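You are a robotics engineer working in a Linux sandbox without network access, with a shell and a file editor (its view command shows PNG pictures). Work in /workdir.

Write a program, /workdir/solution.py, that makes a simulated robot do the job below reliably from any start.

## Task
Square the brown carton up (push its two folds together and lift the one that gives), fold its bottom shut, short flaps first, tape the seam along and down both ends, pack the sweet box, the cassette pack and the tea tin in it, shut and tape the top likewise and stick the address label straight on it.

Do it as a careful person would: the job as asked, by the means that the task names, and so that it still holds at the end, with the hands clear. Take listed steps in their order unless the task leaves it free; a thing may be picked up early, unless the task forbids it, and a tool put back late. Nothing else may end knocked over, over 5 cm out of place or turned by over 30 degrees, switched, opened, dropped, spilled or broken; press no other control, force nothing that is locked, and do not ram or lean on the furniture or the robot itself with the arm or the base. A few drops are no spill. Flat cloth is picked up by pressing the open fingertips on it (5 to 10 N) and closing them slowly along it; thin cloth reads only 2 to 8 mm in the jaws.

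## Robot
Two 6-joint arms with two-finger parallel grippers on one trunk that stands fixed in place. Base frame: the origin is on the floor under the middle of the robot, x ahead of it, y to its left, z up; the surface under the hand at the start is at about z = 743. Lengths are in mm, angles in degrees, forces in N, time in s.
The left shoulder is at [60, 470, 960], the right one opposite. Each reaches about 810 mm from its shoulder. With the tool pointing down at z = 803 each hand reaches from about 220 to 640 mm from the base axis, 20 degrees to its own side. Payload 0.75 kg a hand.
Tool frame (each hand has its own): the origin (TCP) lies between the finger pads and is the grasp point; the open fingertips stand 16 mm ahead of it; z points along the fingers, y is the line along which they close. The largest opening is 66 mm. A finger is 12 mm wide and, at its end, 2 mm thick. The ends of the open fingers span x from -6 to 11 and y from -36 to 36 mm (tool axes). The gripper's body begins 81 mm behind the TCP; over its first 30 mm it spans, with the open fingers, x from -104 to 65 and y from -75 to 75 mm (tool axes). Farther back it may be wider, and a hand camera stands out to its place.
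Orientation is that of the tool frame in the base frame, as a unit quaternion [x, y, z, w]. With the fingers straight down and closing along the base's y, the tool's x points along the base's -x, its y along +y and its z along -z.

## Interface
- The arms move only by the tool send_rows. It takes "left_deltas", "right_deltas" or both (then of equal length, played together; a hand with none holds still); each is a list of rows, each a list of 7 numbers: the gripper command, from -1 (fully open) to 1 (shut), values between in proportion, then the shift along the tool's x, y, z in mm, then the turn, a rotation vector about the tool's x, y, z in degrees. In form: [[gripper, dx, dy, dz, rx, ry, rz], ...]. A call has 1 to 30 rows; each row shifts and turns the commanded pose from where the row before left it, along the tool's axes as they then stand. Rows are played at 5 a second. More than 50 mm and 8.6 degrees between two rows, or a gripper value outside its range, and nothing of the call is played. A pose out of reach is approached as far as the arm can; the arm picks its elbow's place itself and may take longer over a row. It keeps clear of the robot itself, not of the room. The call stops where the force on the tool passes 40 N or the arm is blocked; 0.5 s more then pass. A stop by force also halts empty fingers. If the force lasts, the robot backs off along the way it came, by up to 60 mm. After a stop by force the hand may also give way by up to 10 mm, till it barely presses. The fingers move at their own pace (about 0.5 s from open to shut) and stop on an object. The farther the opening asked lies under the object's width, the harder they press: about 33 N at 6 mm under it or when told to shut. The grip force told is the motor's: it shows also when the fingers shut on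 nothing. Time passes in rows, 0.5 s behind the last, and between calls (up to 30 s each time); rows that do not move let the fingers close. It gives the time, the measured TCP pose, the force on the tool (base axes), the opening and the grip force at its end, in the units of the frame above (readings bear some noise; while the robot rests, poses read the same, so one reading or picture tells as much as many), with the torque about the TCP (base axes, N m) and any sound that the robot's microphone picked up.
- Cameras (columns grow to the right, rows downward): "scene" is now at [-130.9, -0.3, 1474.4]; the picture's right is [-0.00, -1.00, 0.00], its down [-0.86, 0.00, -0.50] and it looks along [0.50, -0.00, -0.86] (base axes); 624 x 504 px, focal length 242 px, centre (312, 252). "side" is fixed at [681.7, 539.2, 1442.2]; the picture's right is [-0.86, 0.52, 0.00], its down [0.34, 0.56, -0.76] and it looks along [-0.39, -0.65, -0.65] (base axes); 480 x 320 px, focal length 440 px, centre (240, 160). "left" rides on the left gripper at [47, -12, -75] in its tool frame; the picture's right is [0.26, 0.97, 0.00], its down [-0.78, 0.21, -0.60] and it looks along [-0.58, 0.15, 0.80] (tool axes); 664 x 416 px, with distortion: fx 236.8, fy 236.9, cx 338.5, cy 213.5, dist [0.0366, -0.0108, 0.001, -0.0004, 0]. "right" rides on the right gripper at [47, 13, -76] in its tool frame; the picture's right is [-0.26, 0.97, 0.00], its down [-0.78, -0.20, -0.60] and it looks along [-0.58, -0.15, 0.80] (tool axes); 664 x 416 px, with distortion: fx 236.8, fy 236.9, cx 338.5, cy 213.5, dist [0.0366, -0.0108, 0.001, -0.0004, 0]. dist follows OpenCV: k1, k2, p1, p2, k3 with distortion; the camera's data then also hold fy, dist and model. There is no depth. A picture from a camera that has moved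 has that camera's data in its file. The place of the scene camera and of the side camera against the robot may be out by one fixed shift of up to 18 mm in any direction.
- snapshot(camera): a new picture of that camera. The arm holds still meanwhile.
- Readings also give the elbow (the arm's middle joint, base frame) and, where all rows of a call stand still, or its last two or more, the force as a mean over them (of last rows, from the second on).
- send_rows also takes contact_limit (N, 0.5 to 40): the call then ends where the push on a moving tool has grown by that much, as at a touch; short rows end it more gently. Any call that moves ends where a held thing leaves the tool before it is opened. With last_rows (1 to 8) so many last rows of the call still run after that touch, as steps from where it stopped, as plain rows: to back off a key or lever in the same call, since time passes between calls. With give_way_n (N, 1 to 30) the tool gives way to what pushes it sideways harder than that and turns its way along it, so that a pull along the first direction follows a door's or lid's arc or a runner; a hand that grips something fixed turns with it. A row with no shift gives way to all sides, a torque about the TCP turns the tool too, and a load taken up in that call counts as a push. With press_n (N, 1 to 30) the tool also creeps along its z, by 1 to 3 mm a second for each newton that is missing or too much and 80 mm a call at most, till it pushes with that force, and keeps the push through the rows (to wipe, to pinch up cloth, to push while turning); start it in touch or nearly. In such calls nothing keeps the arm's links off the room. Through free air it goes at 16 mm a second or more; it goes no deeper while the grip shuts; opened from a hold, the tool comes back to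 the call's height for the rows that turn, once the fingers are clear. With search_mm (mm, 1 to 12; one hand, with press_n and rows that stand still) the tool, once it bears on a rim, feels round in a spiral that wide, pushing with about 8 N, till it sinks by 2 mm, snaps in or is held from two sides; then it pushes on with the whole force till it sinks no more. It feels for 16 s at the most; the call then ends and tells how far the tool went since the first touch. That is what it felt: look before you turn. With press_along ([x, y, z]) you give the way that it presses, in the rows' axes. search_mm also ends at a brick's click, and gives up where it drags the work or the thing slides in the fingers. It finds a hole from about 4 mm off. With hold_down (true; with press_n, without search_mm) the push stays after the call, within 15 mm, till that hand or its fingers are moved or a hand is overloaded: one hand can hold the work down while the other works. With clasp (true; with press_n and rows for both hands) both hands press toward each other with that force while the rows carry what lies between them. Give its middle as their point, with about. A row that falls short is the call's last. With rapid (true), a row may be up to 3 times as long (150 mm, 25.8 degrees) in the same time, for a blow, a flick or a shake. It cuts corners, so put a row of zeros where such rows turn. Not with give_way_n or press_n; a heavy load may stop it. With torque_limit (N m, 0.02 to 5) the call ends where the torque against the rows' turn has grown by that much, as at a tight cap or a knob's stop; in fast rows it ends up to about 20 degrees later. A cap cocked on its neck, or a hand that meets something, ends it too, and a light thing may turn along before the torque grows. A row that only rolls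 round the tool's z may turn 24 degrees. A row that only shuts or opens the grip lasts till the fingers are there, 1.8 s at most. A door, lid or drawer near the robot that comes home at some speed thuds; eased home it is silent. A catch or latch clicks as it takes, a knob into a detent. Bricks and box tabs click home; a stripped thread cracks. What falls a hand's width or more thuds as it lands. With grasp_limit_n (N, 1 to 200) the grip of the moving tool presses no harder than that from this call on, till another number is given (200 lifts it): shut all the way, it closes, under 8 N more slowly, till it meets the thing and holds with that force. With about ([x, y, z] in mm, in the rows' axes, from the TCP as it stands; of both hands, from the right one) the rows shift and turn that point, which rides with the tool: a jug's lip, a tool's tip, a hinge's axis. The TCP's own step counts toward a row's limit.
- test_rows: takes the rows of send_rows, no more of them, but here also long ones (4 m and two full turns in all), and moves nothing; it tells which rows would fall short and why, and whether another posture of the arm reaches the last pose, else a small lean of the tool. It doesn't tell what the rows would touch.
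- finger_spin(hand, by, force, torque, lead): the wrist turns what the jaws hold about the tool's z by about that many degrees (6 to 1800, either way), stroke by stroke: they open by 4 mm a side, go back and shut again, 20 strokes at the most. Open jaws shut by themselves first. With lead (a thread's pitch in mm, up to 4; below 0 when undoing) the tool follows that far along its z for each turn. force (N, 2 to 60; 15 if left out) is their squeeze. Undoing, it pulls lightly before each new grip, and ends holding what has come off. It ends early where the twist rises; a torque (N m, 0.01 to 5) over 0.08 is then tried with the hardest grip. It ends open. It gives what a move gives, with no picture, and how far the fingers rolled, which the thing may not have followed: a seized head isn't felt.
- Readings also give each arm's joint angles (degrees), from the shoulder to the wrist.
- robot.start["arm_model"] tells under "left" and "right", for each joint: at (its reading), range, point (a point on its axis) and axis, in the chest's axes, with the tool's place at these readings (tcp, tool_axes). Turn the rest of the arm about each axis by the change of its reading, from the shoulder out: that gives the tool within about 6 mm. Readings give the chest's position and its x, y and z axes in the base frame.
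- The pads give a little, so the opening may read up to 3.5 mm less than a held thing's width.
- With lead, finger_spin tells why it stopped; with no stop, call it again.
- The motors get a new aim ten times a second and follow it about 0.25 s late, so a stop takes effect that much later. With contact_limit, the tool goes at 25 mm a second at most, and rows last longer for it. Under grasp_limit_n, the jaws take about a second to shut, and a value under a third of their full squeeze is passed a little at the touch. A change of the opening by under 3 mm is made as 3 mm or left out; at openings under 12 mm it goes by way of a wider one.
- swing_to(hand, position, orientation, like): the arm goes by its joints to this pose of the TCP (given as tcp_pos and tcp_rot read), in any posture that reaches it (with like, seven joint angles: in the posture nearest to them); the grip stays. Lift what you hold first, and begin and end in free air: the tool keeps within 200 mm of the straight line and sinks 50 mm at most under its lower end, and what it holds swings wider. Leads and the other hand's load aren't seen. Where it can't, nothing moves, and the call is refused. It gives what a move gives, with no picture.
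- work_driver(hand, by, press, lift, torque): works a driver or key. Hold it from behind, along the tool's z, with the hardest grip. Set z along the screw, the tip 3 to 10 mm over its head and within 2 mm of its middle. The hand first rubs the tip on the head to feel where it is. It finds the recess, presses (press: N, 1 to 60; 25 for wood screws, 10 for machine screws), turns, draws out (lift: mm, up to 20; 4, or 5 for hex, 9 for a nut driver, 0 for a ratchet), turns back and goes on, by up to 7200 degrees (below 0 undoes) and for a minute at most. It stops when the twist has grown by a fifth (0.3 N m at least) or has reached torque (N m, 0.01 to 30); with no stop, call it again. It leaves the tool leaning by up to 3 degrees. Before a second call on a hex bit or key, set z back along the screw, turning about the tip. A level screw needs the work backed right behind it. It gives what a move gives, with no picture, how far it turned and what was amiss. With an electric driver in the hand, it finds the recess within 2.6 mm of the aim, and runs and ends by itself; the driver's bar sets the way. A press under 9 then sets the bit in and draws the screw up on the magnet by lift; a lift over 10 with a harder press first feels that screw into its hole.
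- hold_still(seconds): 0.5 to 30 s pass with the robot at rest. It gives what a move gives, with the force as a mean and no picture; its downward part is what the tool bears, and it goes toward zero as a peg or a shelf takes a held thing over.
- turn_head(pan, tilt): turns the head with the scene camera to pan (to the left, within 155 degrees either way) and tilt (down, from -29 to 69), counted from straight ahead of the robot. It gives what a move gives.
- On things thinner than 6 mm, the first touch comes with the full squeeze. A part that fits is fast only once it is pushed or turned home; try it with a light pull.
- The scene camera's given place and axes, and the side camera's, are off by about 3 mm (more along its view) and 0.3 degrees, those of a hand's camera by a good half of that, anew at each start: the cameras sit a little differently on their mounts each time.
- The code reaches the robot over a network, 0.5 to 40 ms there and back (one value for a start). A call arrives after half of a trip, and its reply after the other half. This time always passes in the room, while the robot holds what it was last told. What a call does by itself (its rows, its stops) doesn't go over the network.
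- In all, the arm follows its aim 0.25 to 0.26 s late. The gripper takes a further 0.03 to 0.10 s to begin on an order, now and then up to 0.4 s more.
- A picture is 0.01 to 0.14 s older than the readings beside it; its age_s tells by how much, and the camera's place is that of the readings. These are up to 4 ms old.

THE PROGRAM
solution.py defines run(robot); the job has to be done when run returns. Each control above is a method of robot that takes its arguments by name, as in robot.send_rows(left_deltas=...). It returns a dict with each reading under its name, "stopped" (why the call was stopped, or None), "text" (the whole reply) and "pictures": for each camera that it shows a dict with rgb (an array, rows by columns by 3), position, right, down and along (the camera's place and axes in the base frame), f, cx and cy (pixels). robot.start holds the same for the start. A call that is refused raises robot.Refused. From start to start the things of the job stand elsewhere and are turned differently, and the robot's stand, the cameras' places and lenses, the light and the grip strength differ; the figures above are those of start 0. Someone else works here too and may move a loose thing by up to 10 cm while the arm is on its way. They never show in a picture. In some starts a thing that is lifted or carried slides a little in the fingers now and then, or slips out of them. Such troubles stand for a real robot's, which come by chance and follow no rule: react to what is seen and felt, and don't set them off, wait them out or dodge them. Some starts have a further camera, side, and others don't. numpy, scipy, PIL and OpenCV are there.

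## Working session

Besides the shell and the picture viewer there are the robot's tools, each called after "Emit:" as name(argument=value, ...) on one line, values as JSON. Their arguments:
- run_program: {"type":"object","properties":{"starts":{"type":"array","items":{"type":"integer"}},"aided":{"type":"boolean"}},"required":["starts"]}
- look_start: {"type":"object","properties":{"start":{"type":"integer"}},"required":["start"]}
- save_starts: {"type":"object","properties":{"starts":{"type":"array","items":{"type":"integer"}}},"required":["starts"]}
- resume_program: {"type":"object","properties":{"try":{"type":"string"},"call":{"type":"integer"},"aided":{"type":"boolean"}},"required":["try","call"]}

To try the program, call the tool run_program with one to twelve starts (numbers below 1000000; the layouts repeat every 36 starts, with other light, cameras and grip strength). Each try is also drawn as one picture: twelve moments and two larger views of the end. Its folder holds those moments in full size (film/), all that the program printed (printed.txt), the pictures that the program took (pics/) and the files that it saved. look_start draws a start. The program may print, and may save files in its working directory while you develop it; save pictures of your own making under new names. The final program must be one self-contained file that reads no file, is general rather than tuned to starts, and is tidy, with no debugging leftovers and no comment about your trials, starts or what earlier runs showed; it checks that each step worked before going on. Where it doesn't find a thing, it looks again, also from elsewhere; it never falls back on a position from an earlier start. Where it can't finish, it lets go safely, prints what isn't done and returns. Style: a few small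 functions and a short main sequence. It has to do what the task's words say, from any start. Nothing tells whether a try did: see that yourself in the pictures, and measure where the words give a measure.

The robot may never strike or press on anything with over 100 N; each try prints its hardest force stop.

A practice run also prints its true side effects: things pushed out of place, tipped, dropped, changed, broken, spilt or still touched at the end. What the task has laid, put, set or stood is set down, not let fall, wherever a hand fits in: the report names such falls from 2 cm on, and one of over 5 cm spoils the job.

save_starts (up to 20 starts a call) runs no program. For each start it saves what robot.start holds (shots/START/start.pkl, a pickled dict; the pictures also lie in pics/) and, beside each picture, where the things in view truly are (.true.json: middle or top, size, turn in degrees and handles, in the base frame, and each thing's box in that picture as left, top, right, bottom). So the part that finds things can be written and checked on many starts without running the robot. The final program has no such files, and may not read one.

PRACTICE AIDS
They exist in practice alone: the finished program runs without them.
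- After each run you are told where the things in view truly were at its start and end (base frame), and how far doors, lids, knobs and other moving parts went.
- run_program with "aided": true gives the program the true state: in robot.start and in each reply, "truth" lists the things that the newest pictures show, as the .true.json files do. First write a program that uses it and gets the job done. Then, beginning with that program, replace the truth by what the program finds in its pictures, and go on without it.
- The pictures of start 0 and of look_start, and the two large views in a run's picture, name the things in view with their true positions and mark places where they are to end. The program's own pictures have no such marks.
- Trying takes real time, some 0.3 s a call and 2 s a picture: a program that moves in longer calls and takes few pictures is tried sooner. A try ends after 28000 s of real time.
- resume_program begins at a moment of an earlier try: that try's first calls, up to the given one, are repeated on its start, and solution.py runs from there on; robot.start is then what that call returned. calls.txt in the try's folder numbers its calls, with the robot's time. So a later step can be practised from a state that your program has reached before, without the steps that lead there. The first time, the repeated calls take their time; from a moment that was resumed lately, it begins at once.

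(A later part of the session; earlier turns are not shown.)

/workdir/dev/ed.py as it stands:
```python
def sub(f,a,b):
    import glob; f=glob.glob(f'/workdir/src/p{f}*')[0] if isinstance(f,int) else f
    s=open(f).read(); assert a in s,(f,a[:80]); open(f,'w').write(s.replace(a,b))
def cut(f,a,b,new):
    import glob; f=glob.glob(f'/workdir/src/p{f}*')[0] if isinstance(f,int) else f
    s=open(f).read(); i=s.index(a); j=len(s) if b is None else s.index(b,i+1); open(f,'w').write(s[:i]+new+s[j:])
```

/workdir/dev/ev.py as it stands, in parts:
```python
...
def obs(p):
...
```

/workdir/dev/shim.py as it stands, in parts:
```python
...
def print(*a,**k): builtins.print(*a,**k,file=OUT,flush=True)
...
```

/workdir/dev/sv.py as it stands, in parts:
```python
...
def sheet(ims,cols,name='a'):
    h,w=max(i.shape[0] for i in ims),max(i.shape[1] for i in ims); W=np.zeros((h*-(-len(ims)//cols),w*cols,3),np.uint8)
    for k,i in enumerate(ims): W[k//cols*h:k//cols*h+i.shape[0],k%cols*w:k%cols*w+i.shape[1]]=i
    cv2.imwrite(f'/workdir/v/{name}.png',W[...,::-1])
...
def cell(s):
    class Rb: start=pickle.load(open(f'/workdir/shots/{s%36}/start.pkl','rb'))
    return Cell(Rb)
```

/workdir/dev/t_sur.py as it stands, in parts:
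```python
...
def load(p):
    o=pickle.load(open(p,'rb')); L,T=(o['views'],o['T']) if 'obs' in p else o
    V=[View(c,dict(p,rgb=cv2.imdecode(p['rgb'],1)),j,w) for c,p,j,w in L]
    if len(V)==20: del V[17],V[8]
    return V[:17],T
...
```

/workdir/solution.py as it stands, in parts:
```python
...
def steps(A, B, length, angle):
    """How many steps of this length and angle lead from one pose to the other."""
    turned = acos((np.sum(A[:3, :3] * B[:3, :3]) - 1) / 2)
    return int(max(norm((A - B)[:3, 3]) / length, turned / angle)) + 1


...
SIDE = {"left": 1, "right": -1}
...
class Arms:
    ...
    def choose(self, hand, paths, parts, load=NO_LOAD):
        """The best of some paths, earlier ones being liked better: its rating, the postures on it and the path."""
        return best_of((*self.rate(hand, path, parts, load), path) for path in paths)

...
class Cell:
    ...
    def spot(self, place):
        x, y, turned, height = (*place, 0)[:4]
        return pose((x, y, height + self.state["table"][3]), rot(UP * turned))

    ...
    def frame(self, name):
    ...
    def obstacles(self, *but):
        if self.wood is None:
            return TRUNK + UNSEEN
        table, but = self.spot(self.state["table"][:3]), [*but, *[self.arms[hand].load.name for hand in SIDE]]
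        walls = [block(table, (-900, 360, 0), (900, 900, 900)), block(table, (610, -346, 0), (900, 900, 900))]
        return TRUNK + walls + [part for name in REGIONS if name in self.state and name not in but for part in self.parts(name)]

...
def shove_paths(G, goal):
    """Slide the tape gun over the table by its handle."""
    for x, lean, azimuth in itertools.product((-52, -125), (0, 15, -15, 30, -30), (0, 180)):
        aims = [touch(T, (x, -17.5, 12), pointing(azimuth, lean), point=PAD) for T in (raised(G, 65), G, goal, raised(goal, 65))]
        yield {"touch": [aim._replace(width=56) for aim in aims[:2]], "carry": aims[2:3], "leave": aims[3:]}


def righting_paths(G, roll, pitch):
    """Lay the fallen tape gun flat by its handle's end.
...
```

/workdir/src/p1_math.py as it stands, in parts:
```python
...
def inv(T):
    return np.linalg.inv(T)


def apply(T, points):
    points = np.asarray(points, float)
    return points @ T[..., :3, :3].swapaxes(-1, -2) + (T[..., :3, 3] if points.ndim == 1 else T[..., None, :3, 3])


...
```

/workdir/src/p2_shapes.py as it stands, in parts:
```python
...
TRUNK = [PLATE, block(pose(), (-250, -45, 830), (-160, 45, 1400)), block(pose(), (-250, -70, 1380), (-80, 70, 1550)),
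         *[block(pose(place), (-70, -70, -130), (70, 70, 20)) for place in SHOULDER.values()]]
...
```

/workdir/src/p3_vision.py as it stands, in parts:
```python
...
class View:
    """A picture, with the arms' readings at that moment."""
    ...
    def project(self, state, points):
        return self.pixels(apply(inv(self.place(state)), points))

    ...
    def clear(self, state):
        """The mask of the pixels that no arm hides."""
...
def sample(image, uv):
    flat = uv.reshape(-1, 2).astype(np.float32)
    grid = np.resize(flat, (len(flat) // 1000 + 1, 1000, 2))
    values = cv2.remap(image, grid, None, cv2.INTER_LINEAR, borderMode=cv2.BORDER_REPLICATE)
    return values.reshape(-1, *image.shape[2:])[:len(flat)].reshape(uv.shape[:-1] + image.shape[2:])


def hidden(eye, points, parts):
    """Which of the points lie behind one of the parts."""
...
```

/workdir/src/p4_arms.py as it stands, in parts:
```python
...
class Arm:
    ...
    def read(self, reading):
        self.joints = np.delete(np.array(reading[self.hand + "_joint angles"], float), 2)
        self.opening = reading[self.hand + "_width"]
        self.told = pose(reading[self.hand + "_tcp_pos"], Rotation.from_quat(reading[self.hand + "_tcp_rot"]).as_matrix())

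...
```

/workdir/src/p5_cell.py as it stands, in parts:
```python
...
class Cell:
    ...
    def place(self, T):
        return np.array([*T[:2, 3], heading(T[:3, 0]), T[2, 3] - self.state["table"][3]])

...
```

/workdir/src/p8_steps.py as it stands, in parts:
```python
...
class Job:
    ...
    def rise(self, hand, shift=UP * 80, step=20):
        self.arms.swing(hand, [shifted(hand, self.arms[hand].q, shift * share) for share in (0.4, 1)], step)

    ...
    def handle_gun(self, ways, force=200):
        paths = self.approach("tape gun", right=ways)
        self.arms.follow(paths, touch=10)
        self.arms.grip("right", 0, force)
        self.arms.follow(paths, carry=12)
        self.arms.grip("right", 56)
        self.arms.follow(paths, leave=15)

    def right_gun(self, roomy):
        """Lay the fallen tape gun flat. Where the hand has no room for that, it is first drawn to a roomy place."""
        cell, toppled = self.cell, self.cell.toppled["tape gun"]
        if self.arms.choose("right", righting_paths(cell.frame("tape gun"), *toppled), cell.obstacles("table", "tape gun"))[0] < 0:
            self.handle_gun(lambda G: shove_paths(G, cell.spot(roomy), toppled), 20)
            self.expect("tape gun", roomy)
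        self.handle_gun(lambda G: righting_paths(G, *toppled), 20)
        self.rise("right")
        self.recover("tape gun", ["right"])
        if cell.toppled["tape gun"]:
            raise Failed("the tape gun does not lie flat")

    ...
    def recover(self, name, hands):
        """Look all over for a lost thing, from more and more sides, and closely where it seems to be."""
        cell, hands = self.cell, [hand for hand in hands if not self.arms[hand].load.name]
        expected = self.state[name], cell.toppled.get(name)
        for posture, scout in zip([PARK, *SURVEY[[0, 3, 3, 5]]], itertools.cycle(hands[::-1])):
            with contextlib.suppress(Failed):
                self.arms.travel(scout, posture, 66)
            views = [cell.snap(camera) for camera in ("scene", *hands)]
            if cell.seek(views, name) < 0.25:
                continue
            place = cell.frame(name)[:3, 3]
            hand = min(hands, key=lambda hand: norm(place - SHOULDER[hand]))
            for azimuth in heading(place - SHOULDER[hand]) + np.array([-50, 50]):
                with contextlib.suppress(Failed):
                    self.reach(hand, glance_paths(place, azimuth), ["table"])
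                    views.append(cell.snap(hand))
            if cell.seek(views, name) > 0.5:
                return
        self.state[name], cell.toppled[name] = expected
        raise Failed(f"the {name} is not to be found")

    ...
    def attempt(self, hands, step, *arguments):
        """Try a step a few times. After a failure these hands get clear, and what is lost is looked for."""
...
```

```bash
cd /workdir && cat > /tmp/c.py <<'E'
exec(open('/workdir/dev/ev.py').read())
o=pickle.load(open('/workdir/runs/141_start428/obs001.pkl','rb'))
C=cell(0); b=o['after']; C.state.update(b.pop('state')); C.__dict__.update(b)
for k,(c,pc,j,w) in enumerate(o['views'][:9]):
    v=View(c,dict(pc,rgb=cv2.imdecode(pc['rgb'],1)),j,w); r=[]
    for x in (170,230,290):
        P=np.array([(x,y,765.) for y in range(-700,301,50)]); loc=apply(inv(v.place(C.state)),P)
        s=(loc[:,2]>15)&~hidden(v.place(C.state)[:3,3],P,TRUNK)&(sample(v.clear(C.state),v.project(C.state,P))>0); r.append(''.join('#' if a else '.' for a in s))
    print(c[:5],k-1,*r)
o,C,V=obs('141_428/22'); sheet([v.rgb[::2,::2] for v in V[:16]],4); print(len(V))
E
OMP_NUM_THREADS=1 timeout 100 python3 /tmp/c.py
```

```text
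scene -1 ..................... ...################## #####################
left 0 ..................... ..................... .....................
left 1 #.................... ....#############.... .......###########...
left 2 ..................... .........########.... .........############
left 3 ..................... ...........#####..... ...........######.###
left 4 ..................... .....#########....... .......########...#..
left 5 ..................... #######.....###...... ###############......
left 6 ..................... ..............##..... ..............###....
left 7 ##................... #############...##### #####################
14
```

View /workdir/v/a.png

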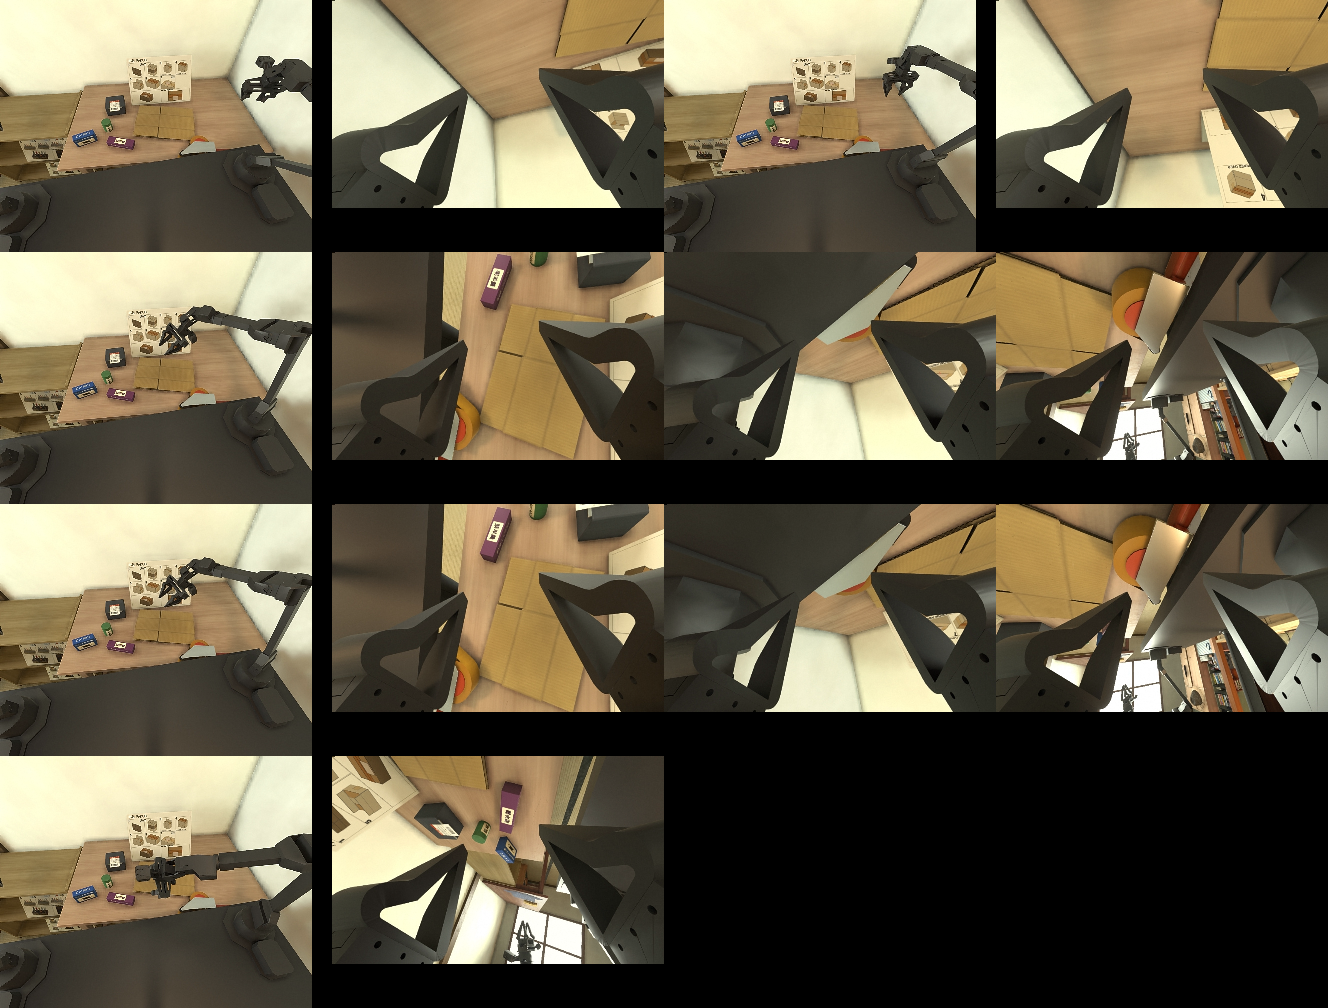

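```bash
cd /workdir && cat > /tmp/e.py <<'E'
exec(open('/workdir/dev/ed.py').read())
cut(8,'    def right_gun','        self.rise("right")\n        self.recover("tape gun"','''    def right_gun(self, roomy):
        """Lay the fallen tape gun flat. Where the hand has no room for that, the gun is drawn to a roomy place for the next attempt."""
        cell, toppled = self.cell, self.cell.toppled["tape gun"]
        cramped = self.arms.choose("right", righting_paths(cell.frame("tape gun"), *toppled), cell.obstacles("table", "tape gun"))[0] < 0
        draw = cramped and steps(cell.spot(self.state["tape gun"]), cell.spot(roomy), 30, 15) > 1
        self.handle_gun(lambda G: shove_paths(G, cell.spot(roomy), toppled) if draw else righting_paths(G, *toppled), 20)
''')
sub(8,'SURVEY[[0, 3, 3, 5]]','SURVEY[[0, 3, 3, 5, 7]]')
E
python3 /tmp/e.py; grep -n -A24 "def right_gun" src/p8_steps.py | cut -c1-170; cat > /tmp/x.py <<'E'
_s=sequence
def sequence(J):
    for st in _s(J):
        if st[1].__name__=='stow_gun':
            J.cell.toppled['tape gun']=(180,-3); J.state['tape gun']=np.array([371,-590,60,0.]); K=[]
            def rec(n,h):
                K.append(0); J.state[n]=np.array([*(st[2][:3]+(30,50,0)),0]); J.cell.toppled[n]=(180,-3) if len(K)<2 else None; notes.append('rec')
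            J.recover=rec; yield 'x',J.attempt,SIDE,*st[1:]
        else: yield st
E
X=/tmp/x.py OMP_NUM_THREADS=1 timeout 200 python3 dev/dry2.py 32 2 5; ./mkfinal; wc -l solution.py; python3 -m pyflakes solution.py 2>&1 | head -3; rm -rf bak/src142; cp -r src bak/src142; cp solution.py bak/final142.py
```

```text
135:    def right_gun(self, roomy):
136-        """Lay the fallen tape gun flat. Where the hand has no room for that, the gun is drawn to a roomy place for the next attempt."""
137-        cell, toppled = self.cell, self.cell.toppled["tape gun"]
138-        cramped = self.arms.choose("right", righting_paths(cell.frame("tape gun"), *toppled), cell.obstacles("table", "tape gun"))[0] < 0
139-        draw = cramped and steps(cell.spot(self.state["tape gun"]), cell.spot(roomy), 30, 15) > 1
140-        self.handle_gun(lambda G: shove_paths(G, cell.spot(roomy), toppled) if draw else righting_paths(G, *toppled), 20)
141-        self.rise("right")
142-        self.recover("tape gun", ["right"])
143-        if cell.toppled["tape gun"]:
144-            raise Failed("the tape gun does not lie flat")
145-
146-    def shove_gun(self, place):
147-        """Get the tape gun to lie flat at a place, unless it does."""
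148-        cell = self.cell
149-        if cell.toppled.get("tape gun"):
150-            self.right_gun(place[:3] + (30, 50, 0))
151-        if steps(cell.frame("tape gun"), cell.spot(place), 18, 9) > 1:
152-            self.handle_gun(lambda G: shove_paths(G, cell.spot(place)))
153-            if not self.expect("tape gun", place, 18, 9):
154-                raise Failed("the tape gun is not in place")
155-
156-    def nudge_feeder(self, place):
157-        def ways(F):
158-            return nudge_paths(F, min((inv(F) @ self.cell.spot(place))[1, 3], 35))
159-
32 ok (7) rec rec 7
2 ok (7) rec rec 7
5 ok (6) rec rec 6
1979 lines
1979 solution.py
python3.13: No module named pyflakes
```

Emit:
run_program(starts=[435,436,437,438,439,440,441,442,443,444,445,446])

```text
start 435: the program ran to its end; ended at 1107 s after 550 calls; force stops 0; side effects: none; picture: runs/142_start435/film.png
truly, at the start (base frame, mm): brown carton middle [474.0, -254.0, 742.0], turned -84.0 degrees; sweet box middle [475.0, 122.0, 758.0], turned 168.0 degrees; brown carton inside top [427.0, -259.0, 819.0], turned -84.0 degrees; cassette pack middle [375.0, 34.0, 775.0], turned -7.0 degrees; tea tin middle [309.0, -66.0, 775.0], turned 129.0 degrees; address label middle [525.0, -34.0, 815.0], turned -77.0 degrees; label feeder middle [562.0, -26.0, 778.0], turned -77.0 degrees; brown carton left bottom flap middle [384.0, -228.0, 749.0], turned to 0.0 degrees (shut 90.0, open 0.0); brown carton front bottom flap middle [383.0, -263.0, 742.0], turned to 0.0 degrees (shut 90.0, open 0.0); brown carton left wall middle [471.0, -219.0, 749.0], turned to 2.0 degrees (shut 90.0, open 0.0); brown carton back bottom flap middle [398.0, -413.0, 751.0], turned to 0.0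 degrees (shut 90.0, open 0.0); brown carton back wall middle [489.0, -404.0, 751.0], turned to 178.0 degrees (shut 90.0, open 0.0); brown carton left top flap middle [558.0, -211.0, 749.0], turned to 0.0 degrees (shut 90.0, open 0.0); brown carton front top flap middle [565.0, -245.0, 742.0], turned to 0.0 degrees (shut 90.0, open 0.0); brown carton back top flap middle [580.0, -395.0, 751.0], turned to 0.0 degrees (shut 90.0, open 0.0); red tape gun middle [493.0, -612.0, 769.0], turned 11.0 degrees
truly, at the end (base frame, mm): brown carton middle [459.0, -132.0, 795.0], turned -41.0 degrees; sweet box middle [403.0, -155.0, 766.0], turned -32.0 degrees; brown carton inside top [409.0, -190.0, 748.0], turned -41.0 degrees; cassette pack middle [369.0, -193.0, 782.0], turned 146.0 degrees; tea tin middle [451.0, -249.0, 782.0], turned 93.0 degrees; address label middle [431.0, -165.0, 850.0], turned -131.0 degrees; brown carton back top flap middle [382.0, -218.0, 848.0], turned to 90.2 degrees (shut 90.0, open 0.0); red tape gun middle [498.0, -615.0, 769.0], turned 11.0 degrees; brown carton back wall middle [357.0, -247.0, 795.0], turned to 89.4 degrees (shut 90.0, open 0.0); brown carton right top flap middle [464.0, -237.0, 844.0], turned to 89.9 degrees (shut 90.0, open 0.0); brown carton right wall middle [492.0, -263.0, 795.0], turned to 90.6 degrees (shut 90.0, open 0.0); brown carton front top flap middle [434.0, -161.0, 848.0], turned to 90.3 degrees (shut 90.0, open 0.0); brown carton left top flap middle [352.0, -141.0, 844.0], turned to 89.9 degrees (shut 90.0, open 0.0); brown carton back bottom flap middle [382.0, -218.0, 742.0], turned to 90.0 degrees (shut 90.0, open 0.0)
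truly, parts that move: brown carton left bottom flap turns from 90 (shut) to 0 (open) degrees: 0 at the start, 0 to 160.8 on the way, 89.7 at the end; brown carton front bottom flap turns from 90 (shut) to 0 (open) degrees: 0 at the start, -1.3 to 90.8 on the way, 90 at the end; brown carton left wall turns from 90 (shut) to 0 (open) degrees: 2 at the start, 2 to 135 on the way, 90.6 at the end; brown carton back bottom flap turns from 90 (shut) to 0 (open) degrees: 0 at the start, -1.4 to 90.7 on the way, 90 at the end; brown carton back wall turns from 90 (shut) to 0 (open) degrees: 178 at the start, 45 to 178 on the way, 89.4 at the end; brown carton left top flap turns from 90 (shut) to 0 (open) degrees: 0 at the start, 0 to 90.4 on the way, 89.9 at the end; brown carton front top flap turns from 90 (shut) to 0 (open) degrees: 0 at the start, -92 to 90.3 on the way, 90.3 at the end; brown carton back top flap turns from 90 (shut) to 0 (open) degrees: 0 at the start, -102 to 90.3 on the way, 90.2 at the end

start 436: the program ran to its end; ended at 1077 s after 540 calls; force stops 0; side effects: none; picture: runs/142_start436/film.png
truly, at the start (base frame, mm): brown carton middle [428.0, -281.0, 747.0], turned -89.0 degrees; sweet box middle [436.0, -117.0, 763.0], turned -12.0 degrees; brown carton inside top [381.0, -281.0, 824.0], turned -89.0 degrees; cassette pack middle [489.0, 169.0, 780.0], turned 93.0 degrees; tea tin middle [345.0, 106.0, 780.0], turned -19.0 degrees; address label middle [548.0, -34.0, 820.0], turned -89.0 degrees; brown carton back wall middle [430.0, -431.0, 756.0], turned to 178.0 degrees (shut 90.0, open 0.0); brown carton back bottom flap middle [339.0, -432.0, 756.0], turned to 0.0 degrees (shut 90.0, open 0.0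); brown carton back top flap middle [522.0, -429.0, 756.0], turned to 0.0 degrees (shut 90.0, open 0.0); brown carton left wall middle [428.0, -246.0, 753.0], turned to 2.0 degrees (shut 90.0, open 0.0); brown carton front bottom flap middle [337.0, -282.0, 747.0], turned to 0.0 degrees (shut 90.0, open 0.0); brown carton left bottom flap middle [340.0, -247.0, 753.0], turned to 0.0 degrees (shut 90.0, open 0.0); label feeder middle [586.0, -33.0, 783.0], turned -89.0 degrees; brown carton front top flap middle [520.0, -279.0, 747.0], turned to 0.0 degrees (shut 90.0, open 0.0); brown carton left top flap middle [515.0, -244.0, 753.0], turned to 0.0 degrees (shut 90.0, open 0.0); red tape gun middle [448.0, -671.0, 774.0], turned 11.0 degrees
truly, at the end (base frame, mm): brown carton middle [458.0, -104.0, 800.0], turned -40.0 degrees; sweet box middle [401.0, -127.0, 770.0], turned 147.0 degrees; brown carton inside top [409.0, -162.0, 753.0], turned -40.0 degrees; cassette pack middle [369.0, -164.0, 787.0], turned -34.0 degrees; tea tin middle [451.0, -216.0, 787.0], turned -62.0 degrees; address label middle [425.0, -135.0, 855.0], turned -130.0 degrees; red tape gun middle [452.0, -679.0, 774.0], turned 11.0 degrees; brown carton back top flap middle [382.0, -191.0, 853.0], turned to 90.2 degrees (shut 90.0, open 0.0); brown carton back wall middle [358.0, -220.0, 800.0], turned to 89.3 degrees (shut 90.0, open 0.0); brown carton right top flap middle [465.0, -209.0, 849.0], turned to 89.9 degrees (shut 90.0, open 0.0); brown carton right wall middle [494.0, -234.0, 800.0], turned to 90.7 degrees (shut 90.0, open 0.0)
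truly, parts that move: brown carton back wall turns from 90 (shut) to 0 (open) degrees: 178 at the start, 45 to 178 on the way, 89.3 at the end; brown carton back bottom flap turns from 90 (shut) to 0 (open) degrees: 0 at the start, -1.2 to 90.8 on the way, 90 at the end; brown carton back top flap turns from 90 (shut) to 0 (open) degrees: 0 at the start, -101.2 to 90.3 on the way, 90.2 at the end; brown carton left wall turns from 90 (shut) to 0 (open) degrees: 2 at the start, 2 to 135 on the way, 90.7 at the end; brown carton front bottom flap turns from 90 (shut) to 0 (open) degrees: 0 at the start, -0.1 to 90.7 on the way, 90 at the end; brown carton left bottom flap turns from 90 (shut) to 0 (open) degrees: 0 at the start, 0 to 159.8 on the way, 89.7 at the end; brown carton front top flap turns from 90 (shut) to 0 (open) degrees: 0 at the start, -94.1 to 90.3 on the way, 90.3 at the end; brown carton left top flap turns from 90 (shut) to 0 (open) degrees: 0 at the start, 0 to 90 on the way, 89.9 at the end

start 437: the program ran to its end; ended at 1049 s after 543 calls; force stops 0; side effects: none; picture: runs/142_start437/film.png
truly, at the start (base frame, mm): brown carton middle [451.0, -71.0, 750.0], turned -57.0 degrees; sweet box middle [362.0, 150.0, 766.0], turned -19.0 degrees; brown carton inside top [411.0, -97.0, 827.0], turned -57.0 degrees; cassette pack middle [386.0, 256.0, 783.0], turned -171.0 degrees; tea tin middle [499.0, 345.0, 783.0], turned 88.0 degrees; address label middle [578.0, 166.0, 823.0], turned -72.0 degrees; brown carton left bottom flap middle [359.0, -89.0, 756.0], turned to 0.0 degrees (shut 90.0, open 0.0); brown carton front bottom flap middle [374.0, -121.0, 750.0], turned to 0.0 degrees (shut 90.0, open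 0.0); brown carton left wall middle [432.0, -41.0, 756.0], turned to 2.0 degrees (shut 90.0, open 0.0); brown carton left top flap middle [505.0, 6.0, 756.0], turned to 0.0 degrees (shut 90.0, open 0.0); brown carton back bottom flap middle [456.0, -246.0, 759.0], turned to 0.0 degrees (shut 90.0, open 0.0); brown carton front top flap middle [527.0, -21.0, 750.0], turned to 0.0 degrees (shut 90.0, open 0.0); brown carton back wall middle [533.0, -196.0, 759.0], turned to 178.0 degrees (shut 90.0, open 0.0); brown carton back top flap middle [609.0, -146.0, 759.0], turned to 0.0 degrees (shut 90.0, open 0.0); label feeder middle [614.0, 178.0, 786.0], turned -72.0 degrees; red tape gun middle [495.0, -461.0, 777.0], turned 36.0 degrees
truly, at the end (base frame, mm): brown carton middle [454.0, -64.0, 803.0], turned -41.0 degrees; sweet box middle [395.0, -86.0, 773.0], turned 145.0 degrees; brown carton inside top [404.0, -122.0, 756.0], turned -41.0 degrees; cassette pack middle [359.0, -123.0, 790.0], turned -36.0 degrees; tea tin middle [443.0, -179.0, 790.0], turned 46.0 degrees; address label middle [375.0, -147.0, 858.0], turned -131.0 degrees; red tape gun middle [500.0, -466.0, 777.0], turned 34.0 degrees; brown carton back top flap middle [377.0, -150.0, 856.0], turned to 90.2 degrees (shut 90.0, open 0.0); brown carton back wall middle [352.0, -178.0, 803.0], turned to 89.2 degrees (shut 90.0, open 0.0); brown carton right top flap middle [459.0, -169.0, 852.0], turned to 89.9 degrees (shut 90.0, open 0.0); brown carton right wall middle [487.0, -195.0, 803.0], turned to 90.8 degrees (shut 90.0, open 0.0)
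truly, parts that move: brown carton left bottom flap turns from 90 (shut) to 0 (open) degrees: 0 at the start, 0 to 162.4 on the way, 89.7 at the end; brown carton front bottom flap turns from 90 (shut) to 0 (open) degrees: 0 at the start, 0 to 91.1 on the way, 90 at the end; brown carton left wall turns from 90 (shut) to 0 (open) degrees: 2 at the start, 2 to 135 on the way, 90.8 at the end; brown carton left top flap turns from 90 (shut) to 0 (open) degrees: 0 at the start, 0 to 90.9 on the way, 89.9 at the end; brown carton back bottom flap turns from 90 (shut) to 0 (open) degrees: 0 at the start, 0 to 91.1 on the way, 90 at the end; brown carton front top flap turns from 90 (shut) to 0 (open) degrees: 0 at the start, -92.4 to 90.3 on the way, 90.2 at the end; brown carton back wall turns from 90 (shut) to 0 (open) degrees: 178 at the start, 45 to 178 on the way, 89.2 at the end; brown carton back top flap turns from 90 (shut) to 0 (open) degrees: 0 at the start, -103.2 to 90.3 on the way, 90.2 at the end

start 438: the program ran to its end; ended at 1362 s after 671 calls; force stops 0; side effects: none; picture: runs/142_start438/film.png
truly, at the start (base frame, mm): sweet box middle [343.0, 151.0, 761.0], turned 77.0 degrees; brown carton inside top [429.0, -83.0, 821.0], turned -114.0 degrees; cassette pack middle [528.0, 166.0, 778.0], turned 12.0 degrees; tea tin middle [500.0, 90.0, 778.0], turned -102.0 degrees; address label middle [621.0, 80.0, 818.0], turned -94.0 degrees; brown carton left bottom flap middle [406.0, -35.0, 751.0], turned to 0.0 degrees (shut 90.0, open 0.0); brown carton back bottom flap middle [328.0, -203.0, 754.0], turned to 0.0 degrees (shut 90.0, open 0.0); brown carton front bottom flap middle [389.0, -65.0, 745.0], turned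 to 0.0 degrees (shut 90.0, open 0.0); brown carton back wall middle [411.0, -240.0, 754.0], turned to 178.0 degrees (shut 90.0, open 0.0); brown carton left wall middle [486.0, -70.0, 751.0], turned to 2.0 degrees (shut 90.0, open 0.0); brown carton right wall middle [397.0, -272.0, 747.0], turned to 2.0 degrees (shut 90.0, open 0.0); label feeder middle [659.0, 77.0, 780.0], turned -94.0 degrees; brown carton back top flap middle [495.0, -276.0, 754.0], turned to 0.0 degrees (shut 90.0, open 0.0); brown carton right top flap middle [477.0, -307.0, 747.0], turned to -0.0 degrees (shut 90.0, open 0.0); brown carton front top flap middle [556.0, -139.0, 745.0], turned to 0.0 degrees (shut 90.0, open 0.0); brown carton left top flap middle [566.0, -106.0, 751.0], turned to 0.0 degrees (shut 90.0, open 0.0)
truly, at the end (base frame, mm): sweet box middle [399.0, -68.0, 768.0], turned -30.0 degrees; brown carton inside top [406.0, -104.0, 751.0], turned -38.0 degrees; cassette pack middle [367.0, -106.0, 784.0], turned -32.0 degrees; tea tin middle [447.0, -155.0, 785.0], turned 96.0 degrees; address label middle [431.0, -80.0, 853.0], turned -127.0 degrees; red tape gun middle [509.0, -560.0, 772.0], turned -8.0 degrees; brown carton back wall middle [356.0, -162.0, 798.0], turned to 89.3 degrees (shut 90.0, open 0.0); brown carton back top flap middle [380.0, -133.0, 851.0], turned to 89.7 degrees (shut 90.0, open 0.0); brown carton right top flap middle [463.0, -148.0, 847.0], turned to 89.7 degrees (shut 90.0, open 0.0)
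truly, parts that move: brown carton left bottom flap turns from 90 (shut) to 0 (open) degrees: 0 at the start, 0 to 162.4 on the way, 89.7 at the end; brown carton back bottom flap turns from 90 (shut) to 0 (open) degrees: 0 at the start, -1.5 to 90.9 on the way, 90 at the end; brown carton front bottom flap turns from 90 (shut) to 0 (open) degrees: 0 at the start, -0.9 to 90.7 on the way, 90 at the end; brown carton back wall turns from 90 (shut) to 0 (open) degrees: 178 at the start, 45 to 178 on the way, 89.3 at the end; brown carton left wall turns from 90 (shut) to 0 (open) degrees: 2 at the start, 2 to 135 on the way, 90.7 at the end; brown carton right wall turns from 90 (shut) to 0 (open) degrees: 2 at the start, 2 to 135 on the way, 90.7 at the end; brown carton back top flap turns from 90 (shut) to 0 (open) degrees: 0 at the start, -99.8 to 90.3 on the way, 89.7 at the end; brown carton right top flap turns from 90 (shut) to 0 (open) degrees: -0 at the start, -0 to 90 on the way, 89.7 at the end

start 439: the program ran to its end; ended at 1137 s after 573 calls; force stops 0; side effects: none; picture: runs/142_start439/film.png
truly, at the start (base frame, mm): brown carton middle [487.0, -89.0, 741.0], turned -90.0 degrees; sweet box middle [449.0, 106.0, 758.0], turned -6.0 degrees; brown carton inside top [440.0, -89.0, 818.0], turned -90.0 degrees; cassette pack middle [425.0, 245.0, 775.0], turned 27.0 degrees; tea tin middle [538.0, 209.0, 775.0], turned 133.0 degrees; address label middle [652.0, 129.0, 815.0], turned -65.0 degrees; brown carton left bottom flap middle [400.0, -54.0, 748.0], turned to 0.0 degrees (shut 90.0, open 0.0); brown carton front bottom flap middle [396.0, -89.0, 741.0], turned to 0.0 degrees (shut 90.0, open 0.0);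 brown carton back bottom flap middle [395.0, -239.0, 750.0], turned to 0.0 degrees (shut 90.0, open 0.0); brown carton left wall middle [487.0, -54.0, 748.0], turned to 2.0 degrees (shut 90.0, open 0.0); brown carton back wall middle [486.0, -239.0, 750.0], turned to 178.0 degrees (shut 90.0, open 0.0); brown carton left top flap middle [574.0, -54.0, 748.0], turned to 0.0 degrees (shut 90.0, open 0.0)
truly, at the end (base frame, mm): brown carton middle [457.0, -52.0, 794.0], turned -40.0 degrees; sweet box middle [401.0, -76.0, 765.0], turned -32.0 degrees; brown carton inside top [408.0, -111.0, 747.0], turned -40.0 degrees; cassette pack middle [369.0, -114.0, 781.0], turned -34.0 degrees; tea tin middle [451.0, -164.0, 782.0], turned 96.0 degrees; address label middle [430.0, -85.0, 849.0], turned -131.0 degrees; red tape gun middle [466.0, -441.0, 769.0], turned 6.0 degrees; brown carton back top flap middle [381.0, -139.0, 848.0], turned to 90.2 degrees (shut 90.0, open 0.0); brown carton back wall middle [357.0, -168.0, 794.0], turned to 89.2 degrees (shut 90.0, open 0.0); brown carton right top flap middle [464.0, -157.0, 844.0], turned to 90.0 degrees (shut 90.0, open 0.0)
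truly, parts that move: brown carton left bottom flap turns from 90 (shut) to 0 (open) degrees: 0 at the start, 0 to 162.4 on the way, 89.7 at the end; brown carton front bottom flap turns from 90 (shut) to 0 (open) degrees: 0 at the start, 0 to 90.8 on the way, 90 at the end; brown carton back bottom flap turns from 90 (shut) to 0 (open) degrees: 0 at the start, -0.5 to 90.9 on the way, 90 at the end; brown carton left wall turns from 90 (shut) to 0 (open) degrees: 2 at the start, 2 to 135 on the way, 90.8 at the end; brown carton back wall turns from 90 (shut) to 0 (open) degrees: 178 at the start, 45 to 178 on the way, 89.2 at the end; brown carton left top flap turns from 90 (shut) to 0 (open) degrees: 0 at the start, 0 to 90 on the way, 90 at the end; brown carton front top flap turns from 90 (shut) to 0 (open) degrees: 0 at the start, -91.1 to 90.3 on the way, 90.3 at the end; brown carton back top flap turns from 90 (shut) to 0 (open) degrees: 0 at the start, -101.4 to 90.3 on the way, 90.2 at the end

start 440: the program ran to its end; ended at 1025 s after 513 calls; force stops 0; side effects: none; picture: runs/142_start440/film.png
truly, at the start (base frame, mm): brown carton middle [446.0, -93.0, 750.0], turned -111.0 degrees; sweet box middle [518.0, 144.0, 766.0], turned -62.0 degrees; brown carton inside top [402.0, -76.0, 827.0], turned -111.0 degrees; cassette pack middle [470.0, 311.0, 783.0], turned -173.0 degrees; tea tin middle [580.0, 317.0, 783.0], turned 15.0 degrees; address label middle [674.0, 115.0, 823.0], turned -79.0 degrees; brown carton front bottom flap middle [360.0, -60.0, 750.0], turned to 0.0 degrees (shut 90.0, open 0.0); brown carton left bottom flap middle [377.0, -28.0, 756.0], turned to 0.0 degrees (shut 90.0, open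 0.0); brown carton back bottom flap middle [306.0, -199.0, 759.0], turned to 0.0 degrees (shut 90.0, open 0.0); brown carton left wall middle [458.0, -60.0, 756.0], turned to 2.0 degrees (shut 90.0, open 0.0); brown carton back wall middle [391.0, -232.0, 759.0], turned to 178.0 degrees (shut 90.0, open 0.0); brown carton left top flap middle [540.0, -92.0, 756.0], turned to 0.0 degrees (shut 90.0, open 0.0); brown carton front top flap middle [531.0, -126.0, 750.0], turned to 0.0 degrees (shut 90.0, open 0.0); brown carton back top flap middle [477.0, -265.0, 759.0], turned to 0.0 degrees (shut 90.0, open 0.0); label feeder middle [711.0, 122.0, 786.0], turned -79.0 degrees
truly, at the end (base frame, mm): brown carton middle [460.0, -50.0, 803.0], turned -40.0 degrees; sweet box middle [401.0, -74.0, 773.0], turned 147.0 degrees; brown carton inside top [411.0, -109.0, 756.0], turned -40.0 degrees; cassette pack middle [366.0, -110.0, 790.0], turned 146.0 degrees; tea tin middle [452.0, -165.0, 790.0], turned -23.0 degrees; address label middle [385.0, -135.0, 858.0], turned -130.0 degrees; red tape gun middle [493.0, -489.0, 777.0], turned -18.0 degrees; brown carton back wall middle [360.0, -167.0, 803.0], turned to 89.2 degrees (shut 90.0, open 0.0); brown carton back top flap middle [384.0, -138.0, 856.0], turned to 90.2 degrees (shut 90.0, open 0.0); brown carton right top flap middle [467.0, -155.0, 852.0], turned to 89.9 degrees (shut 90.0, open 0.0)
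truly, parts that move: brown carton front bottom flap turns from 90 (shut) to 0 (open) degrees: 0 at the start, -1.4 to 91 on the way, 90 at the end; brown carton left bottom flap turns from 90 (shut) to 0 (open) degrees: 0 at the start, 0 to 159.9 on the way, 89.7 at the end; brown carton back bottom flap turns from 90 (shut) to 0 (open) degrees: 0 at the start, -1.3 to 91.1 on the way, 90 at the end; brown carton left wall turns from 90 (shut) to 0 (open) degrees: 2 at the start, 2 to 135 on the way, 90.8 at the end; brown carton back wall turns from 90 (shut) to 0 (open) degrees: 178 at the start, 45 to 178 on the way, 89.2 at the end; brown carton left top flap turns from 90 (shut) to 0 (open) degrees: 0 at the start, 0 to 90.5 on the way, 89.9 at the end; brown carton front top flap turns from 90 (shut) to 0 (open) degrees: 0 at the start, -92.8 to 90.3 on the way, 90.2 at the end; brown carton back top flap turns from 90 (shut) to 0 (open) degrees: 0 at the start, -102.7 to 90.3 on the way, 90.2 at the end

start 441: the program ran to its end; ended at 1137 s after 553 calls; force stops 0; side effects: none; picture: runs/142_start441/film.png
truly, at the start (base frame, mm): brown carton middle [302.0, -318.0, 735.0], turned -73.0 degrees; sweet box middle [380.0, -128.0, 751.0], turned -10.0 degrees; brown carton inside top [257.0, -332.0, 811.0], turned -73.0 degrees; cassette pack middle [360.0, 113.0, 768.0], turned 176.0 degrees; tea tin middle [334.0, -1.0, 768.0], turned 135.0 degrees; address label middle [485.0, -13.0, 808.0], turned -96.0 degrees; label feeder middle [523.0, -17.0, 770.0], turned -96.0 degrees; brown carton front top flap middle [390.0, -292.0, 735.0], turned to 0.0 degrees (shut 90.0, open 0.0); brown carton back top flap middle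 [432.0, -436.0, 744.0], turned to 0.0 degrees (shut 90.0, open 0.0); brown carton back wall middle [345.0, -462.0, 744.0], turned to 178.0 degrees (shut 90.0, open 0.0); brown carton left top flap middle [376.0, -260.0, 741.0], turned to 0.0 degrees (shut 90.0, open 0.0); brown carton left wall middle [292.0, -285.0, 741.0], turned to 2.0 degrees (shut 90.0, open 0.0); brown carton front bottom flap middle [215.0, -344.0, 735.0], turned to 0.0 degrees (shut 90.0, open 0.0); brown carton back bottom flap middle [257.0, -488.0, 744.0], turned to 0.0 degrees (shut 90.0, open 0.0); brown carton left bottom flap middle [208.0, -310.0, 741.0], turned to 0.0 degrees (shut 90.0, open 0.0); brown carton leaflet middle [631.0, -397.0, 865.0], turned -105.0 degrees
truly, at the end (base frame, mm): brown carton middle [453.0, -126.0, 788.0], turned -40.0 degrees; sweet box middle [398.0, -152.0, 758.0], turned -32.0 degrees; cassette pack middle [362.0, -188.0, 774.0], turned -33.0 degrees; tea tin middle [446.0, -243.0, 775.0], turned 6.0 degrees; address label middle [424.0, -158.0, 843.0], turned -130.0 degrees; red tape gun middle [289.0, -735.0, 762.0], turned -8.0 degrees; brown carton back top flap middle [377.0, -214.0, 841.0], turned to 90.2 degrees (shut 90.0, open 0.0); brown carton back wall middle [353.0, -243.0, 788.0], turned to 89.2 degrees (shut 90.0, open 0.0); brown carton right top flap middle [460.0, -231.0, 837.0], turned to 89.9 degrees (shut 90.0, open 0.0); brown carton right wall middle [489.0, -256.0, 788.0], turned to 90.8 degrees (shut 90.0, open 0.0); brown carton leaflet middle [631.0, -397.0, 865.0], turned -105.0 degrees; brown carton front top flap middle [428.0, -156.0, 841.0], turned to 90.3 degrees (shut 90.0, open 0.0); brown carton left top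 flap middle [346.0, -139.0, 837.0], turned to 89.9 degrees (shut 90.0, open 0.0); brown carton back bottom flap middle [377.0, -214.0, 735.0], turned to 90.0 degrees (shut 90.0, open 0.0)
truly, parts that move: brown carton front top flap turns from 90 (shut) to 0 (open) degrees: 0 at the start, -90.4 to 90.3 on the way, 90.3 at the end; brown carton back top flap turns from 90 (shut) to 0 (open) degrees: 0 at the start, -101.4 to 90.3 on the way, 90.2 at the end; brown carton back wall turns from 90 (shut) to 0 (open) degrees: 178 at the start, 45 to 178 on the way, 89.2 at the end; brown carton left top flap turns from 90 (shut) to 0 (open) degrees: 0 at the start, 0 to 91.2 on the way, 89.9 at the end; brown carton left wall turns from 90 (shut) to 0 (open) degrees: 2 at the start, 2 to 135 on the way, 90.8 at the end; brown carton front bottom flap turns from 90 (shut) to 0 (open) degrees: 0 at the start, -0.4 to 90.8 on the way, 90 at the end; brown carton back bottom flap turns from 90 (shut) to 0 (open) degrees: 0 at the start, -1.3 to 90.8 on the way, 90 at the end; brown carton left bottom flap turns from 90 (shut) to 0 (open) degrees: 0 at the start, 0 to 161.4 on the way, 89.7 at the end

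start 442: the program ran to its end; ended at 1052 s after 545 calls; force stops 0; side effects: none; picture: runs/142_start442/film.png
truly, at the start (base frame, mm): brown carton middle [334.0, -75.0, 744.0], turned -69.0 degrees; sweet box middle [381.0, 197.0, 760.0], turned 18.0 degrees; brown carton inside top [290.0, -92.0, 821.0], turned -69.0 degrees; cassette pack middle [429.0, 388.0, 777.0], turned 109.0 degrees; tea tin middle [353.0, 350.0, 777.0], turned 76.0 degrees; address label middle [545.0, 196.0, 817.0], turned -72.0 degrees; brown carton left wall middle [321.0, -42.0, 751.0], turned to 2.0 degrees (shut 90.0, open 0.0); brown carton left top flap middle [402.0, -11.0, 751.0], turned to 0.0 degrees (shut 90.0, open 0.0); brown carton front top flap middle [419.0, -42.0, 744.0], turned to 0.0 degrees (shut 90.0, open 0.0); brown carton left bottom flap middle [239.0, -74.0, 751.0], turned to 0.0 degrees (shut 90.0, open 0.0); brown carton front bottom flap middle [248.0, -108.0, 744.0], turned to 0.0 degrees (shut 90.0, open 0.0); label feeder middle [581.0, 208.0, 780.0], turned -72.0 degrees; brown carton back wall middle [388.0, -215.0, 753.0], turned to 178.0 degrees (shut 90.0, open 0.0); brown carton back top flap middle [473.0, -182.0, 753.0], turned to 0.0 degrees (shut 90.0, open 0.0); brown carton back bottom flap middle [303.0, -248.0, 753.0], turned to 0.0 degrees (shut 90.0, open 0.0)
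truly, at the end (base frame, mm): brown carton middle [454.0, -52.0, 797.0], turned -40.0 degrees; sweet box middle [394.0, -75.0, 768.0], turned -32.0 degrees; brown carton inside top [405.0, -111.0, 750.0], turned -40.0 degrees; cassette pack middle [362.0, -112.0, 784.0], turned 146.0 degrees; tea tin middle [445.0, -167.0, 785.0], turned 38.0 degrees; address label middle [428.0, -84.0, 852.0], turned -130.0 degrees; red tape gun middle [503.0, -426.0, 771.0], turned 34.0 degrees; brown carton back wall middle [354.0, -169.0, 797.0], turned to 89.2 degrees (shut 90.0, open 0.0); brown carton back top flap middle [379.0, -139.0, 850.0], turned to 90.2 degrees (shut 90.0, open 0.0); brown carton right top flap middle [461.0, -157.0, 847.0], turned to 90.0 degrees (shut 90.0, open 0.0)
truly, parts that move: brown carton left wall turns from 90 (shut) to 0 (open) degrees: 2 at the start, 2 to 135 on the way, 90.8 at the end; brown carton left top flap turns from 90 (shut) to 0 (open) degrees: 0 at the start, 0 to 91.3 on the way, 90 at the end; brown carton front top flap turns from 90 (shut) to 0 (open) degrees: 0 at the start, -90.8 to 90.3 on the way, 90.3 at the end; brown carton left bottom flap turns from 90 (shut) to 0 (open) degrees: 0 at the start, 0 to 161.6 on the way, 89.7 at the end; brown carton front bottom flap turns from 90 (shut) to 0 (open) degrees: 0 at the start, -1.4 to 90.9 on the way, 90 at the end; brown carton back wall turns from 90 (shut) to 0 (open) degrees: 178 at the start, 45 to 178 on the way, 89.2 at the end; brown carton back top flap turns from 90 (shut) to 0 (open) degrees: 0 at the start, -104.5 to 90.3 on the way, 90.2 at the end; brown carton back bottom flap turns from 90 (shut) to 0 (open) degrees: 0 at the start, -1.4 to 90.9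 on the way, 90 at the end

start 443: the program ran to its end; ended at 1089 s after 571 calls; force stops 0; side effects: none; picture: runs/142_start443/film.png
truly, at the start (base frame, mm): brown carton middle [385.0, -91.0, 734.0], turned -91.0 degrees; sweet box middle [447.0, 131.0, 750.0], turned -141.0 degrees; brown carton inside top [338.0, -91.0, 811.0], turned -91.0 degrees; cassette pack middle [311.0, 197.0, 767.0], turned -71.0 degrees; tea tin middle [590.0, 90.0, 767.0], turned 13.0 degrees; address label middle [557.0, 207.0, 807.0], turned -89.0 degrees; brown carton left bottom flap middle [298.0, -55.0, 740.0], turned to 0.0 degrees (shut 90.0, open 0.0); brown carton front bottom flap middle [294.0, -90.0, 734.0], turned to 0.0 degrees (shut 90.0, open 0.0); brown carton back bottom flap middle [292.0, -240.0, 743.0], turned to 0.0 degrees (shut 90.0, open 0.0); brown carton left wall middle [386.0, -56.0, 740.0], turned to 2.0 degrees (shut 90.0, open 0.0); brown carton back wall middle [383.0, -241.0, 743.0], turned to 178.0 degrees (shut 90.0, open 0.0); label feeder middle [595.0, 208.0, 770.0], turned -89.0 degrees; brown carton left top flap middle [473.0, -57.0, 740.0], turned to 0.0 degrees (shut 90.0, open 0.0); brown carton front top flap middle [477.0, -92.0, 734.0], turned to 0.0 degrees (shut 90.0, open 0.0); brown carton back top flap middle [475.0, -242.0, 743.0], turned to 0.0 degrees (shut 90.0, open 0.0)
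truly, at the end (base frame, mm): brown carton middle [459.0, -71.0, 787.0], turned -43.0 degrees; sweet box middle [403.0, -93.0, 757.0], turned 145.0 degrees; brown carton inside top [407.0, -127.0, 740.0], turned -43.0 degrees; cassette pack middle [366.0, -132.0, 774.0], turned 144.0 degrees; address label middle [438.0, -102.0, 842.0], turned -133.0 degrees; red tape gun middle [500.0, -445.0, 761.0], turned 26.0 degrees; brown carton back top flap middle [379.0, -154.0, 840.0], turned to 90.2 degrees (shut 90.0, open 0.0); brown carton back wall middle [353.0, -182.0, 787.0], turned to 89.2 degrees (shut 90.0, open 0.0); brown carton right top flap middle [461.0, -176.0, 836.0], turned to 90.0 degrees (shut 90.0, open 0.0); brown carton right wall middle [488.0, -202.0, 787.0], turned to 90.8 degrees (shut 90.0, open 0.0)
truly, parts that move: brown carton left bottom flap turns from 90 (shut) to 0 (open) degrees: 0 at the start, 0 to 162.5 on the way, 89.7 at the end; brown carton front bottom flap turns from 90 (shut) to 0 (open) degrees: 0 at the start, 0 to 90.7 on the way, 90 at the end; brown carton back bottom flap turns from 90 (shut) to 0 (open) degrees: 0 at the start, 0 to 90.8 on the way, 90 at the end; brown carton left wall turns from 90 (shut) to 0 (open) degrees: 2 at the start, 2 to 135 on the way, 90.8 at the end; brown carton back wall turns from 90 (shut) to 0 (open) degrees: 178 at the start, 45 to 178 on the way, 89.2 at the end; brown carton left top flap turns from 90 (shut) to 0 (open) degrees: 0 at the start, 0 to 91.7 on the way, 90 at the end; brown carton front top flap turns from 90 (shut) to 0 (open) degrees: 0 at the start, -90.2 to 90.3 on the way, 90.3 at the end; brown carton back top flap turns from 90 (shut) to 0 (open) degrees: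 0 at the start, -100.6 to 90.3 on the way, 90.2 at the end

start 444: the program ran to its end; ended at 1118 s after 569 calls; force stops 0; side effects: none; picture: runs/142_start444/film.png
truly, at the start (base frame, mm): brown carton middle [492.0, -234.0, 742.0], turned -96.0 degrees; sweet box middle [455.0, 33.0, 758.0], turned 91.0 degrees; brown carton inside top [445.0, -229.0, 819.0], turned -96.0 degrees; cassette pack middle [317.0, 76.0, 775.0], turned 38.0 degrees; tea tin middle [453.0, 212.0, 775.0], turned 169.0 degrees; address label middle [543.0, 39.0, 815.0], turned -96.0 degrees; brown carton left bottom flap middle [409.0, -189.0, 749.0], turned to 0.0 degrees (shut 90.0, open 0.0); brown carton front bottom flap middle [401.0, -224.0, 742.0], turned to 0.0 degrees (shut 90.0, open 0.0); brown carton left wall middle [496.0, -199.0, 749.0], turned to 2.0 degrees (shut 90.0, open 0.0); brown carton back bottom flap middle [385.0, -373.0, 751.0], turned to 0.0 degrees (shut 90.0, open 0.0); label feeder middle [581.0, 34.0, 778.0], turned -96.0 degrees; brown carton back wall middle [476.0, -383.0, 751.0], turned to 178.0 degrees (shut 90.0, open 0.0); brown carton left top flap middle [583.0, -208.0, 749.0], turned to 0.0 degrees (shut 90.0, open 0.0)
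truly, at the end (base frame, mm): brown carton middle [462.0, -52.0, 795.0], turned -38.0 degrees; sweet box middle [407.0, -77.0, 766.0], turned 151.0 degrees; brown carton inside top [415.0, -113.0, 748.0], turned -38.0 degrees; cassette pack middle [371.0, -117.0, 782.0], turned -31.0 degrees; tea tin middle [456.0, -168.0, 783.0], turned 126.0 degrees; address label middle [438.0, -81.0, 850.0], turned -127.0 degrees; red tape gun middle [370.0, -583.0, 769.0], turned -7.0 degrees; brown carton back wall middle [366.0, -172.0, 795.0], turned to 89.2 degrees (shut 90.0, open 0.0); brown carton back top flap middle [389.0, -142.0, 848.0], turned to 90.2 degrees (shut 90.0, open 0.0); brown carton right top flap middle [473.0, -157.0, 845.0], turned to 90.0 degrees (shut 90.0, open 0.0)
truly, parts that move: brown carton left bottom flap turns from 90 (shut) to 0 (open) degrees: 0 at the start, 0 to 159.2 on the way, 89.7 at the end; brown carton front bottom flap turns from 90 (shut) to 0 (open) degrees: 0 at the start, -1.2 to 90.7 on the way, 90 at the end; brown carton left wall turns from 90 (shut) to 0 (open) degrees: 2 at the start, 2 to 135 on the way, 90.8 at the end; brown carton back bottom flap turns from 90 (shut) to 0 (open) degrees: 0 at the start, -1.5 to 90.7 on the way, 90 at the end; brown carton back wall turns from 90 (shut) to 0 (open) degrees: 178 at the start, 45 to 178 on the way, 89.2 at the end; brown carton left top flap turns from 90 (shut) to 0 (open) degrees: 0 at the start, 0 to 91 on the way, 90 at the end; brown carton back top flap turns from 90 (shut) to 0 (open) degrees: 0 at the start, -101.3 to 90.3 on the way, 90.2 at the end; brown carton front top flap turns from 90 (shut) to 0 (open) degrees: 0 at the start, -91.5 to 90.3 on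 the way, 90.3 at the end

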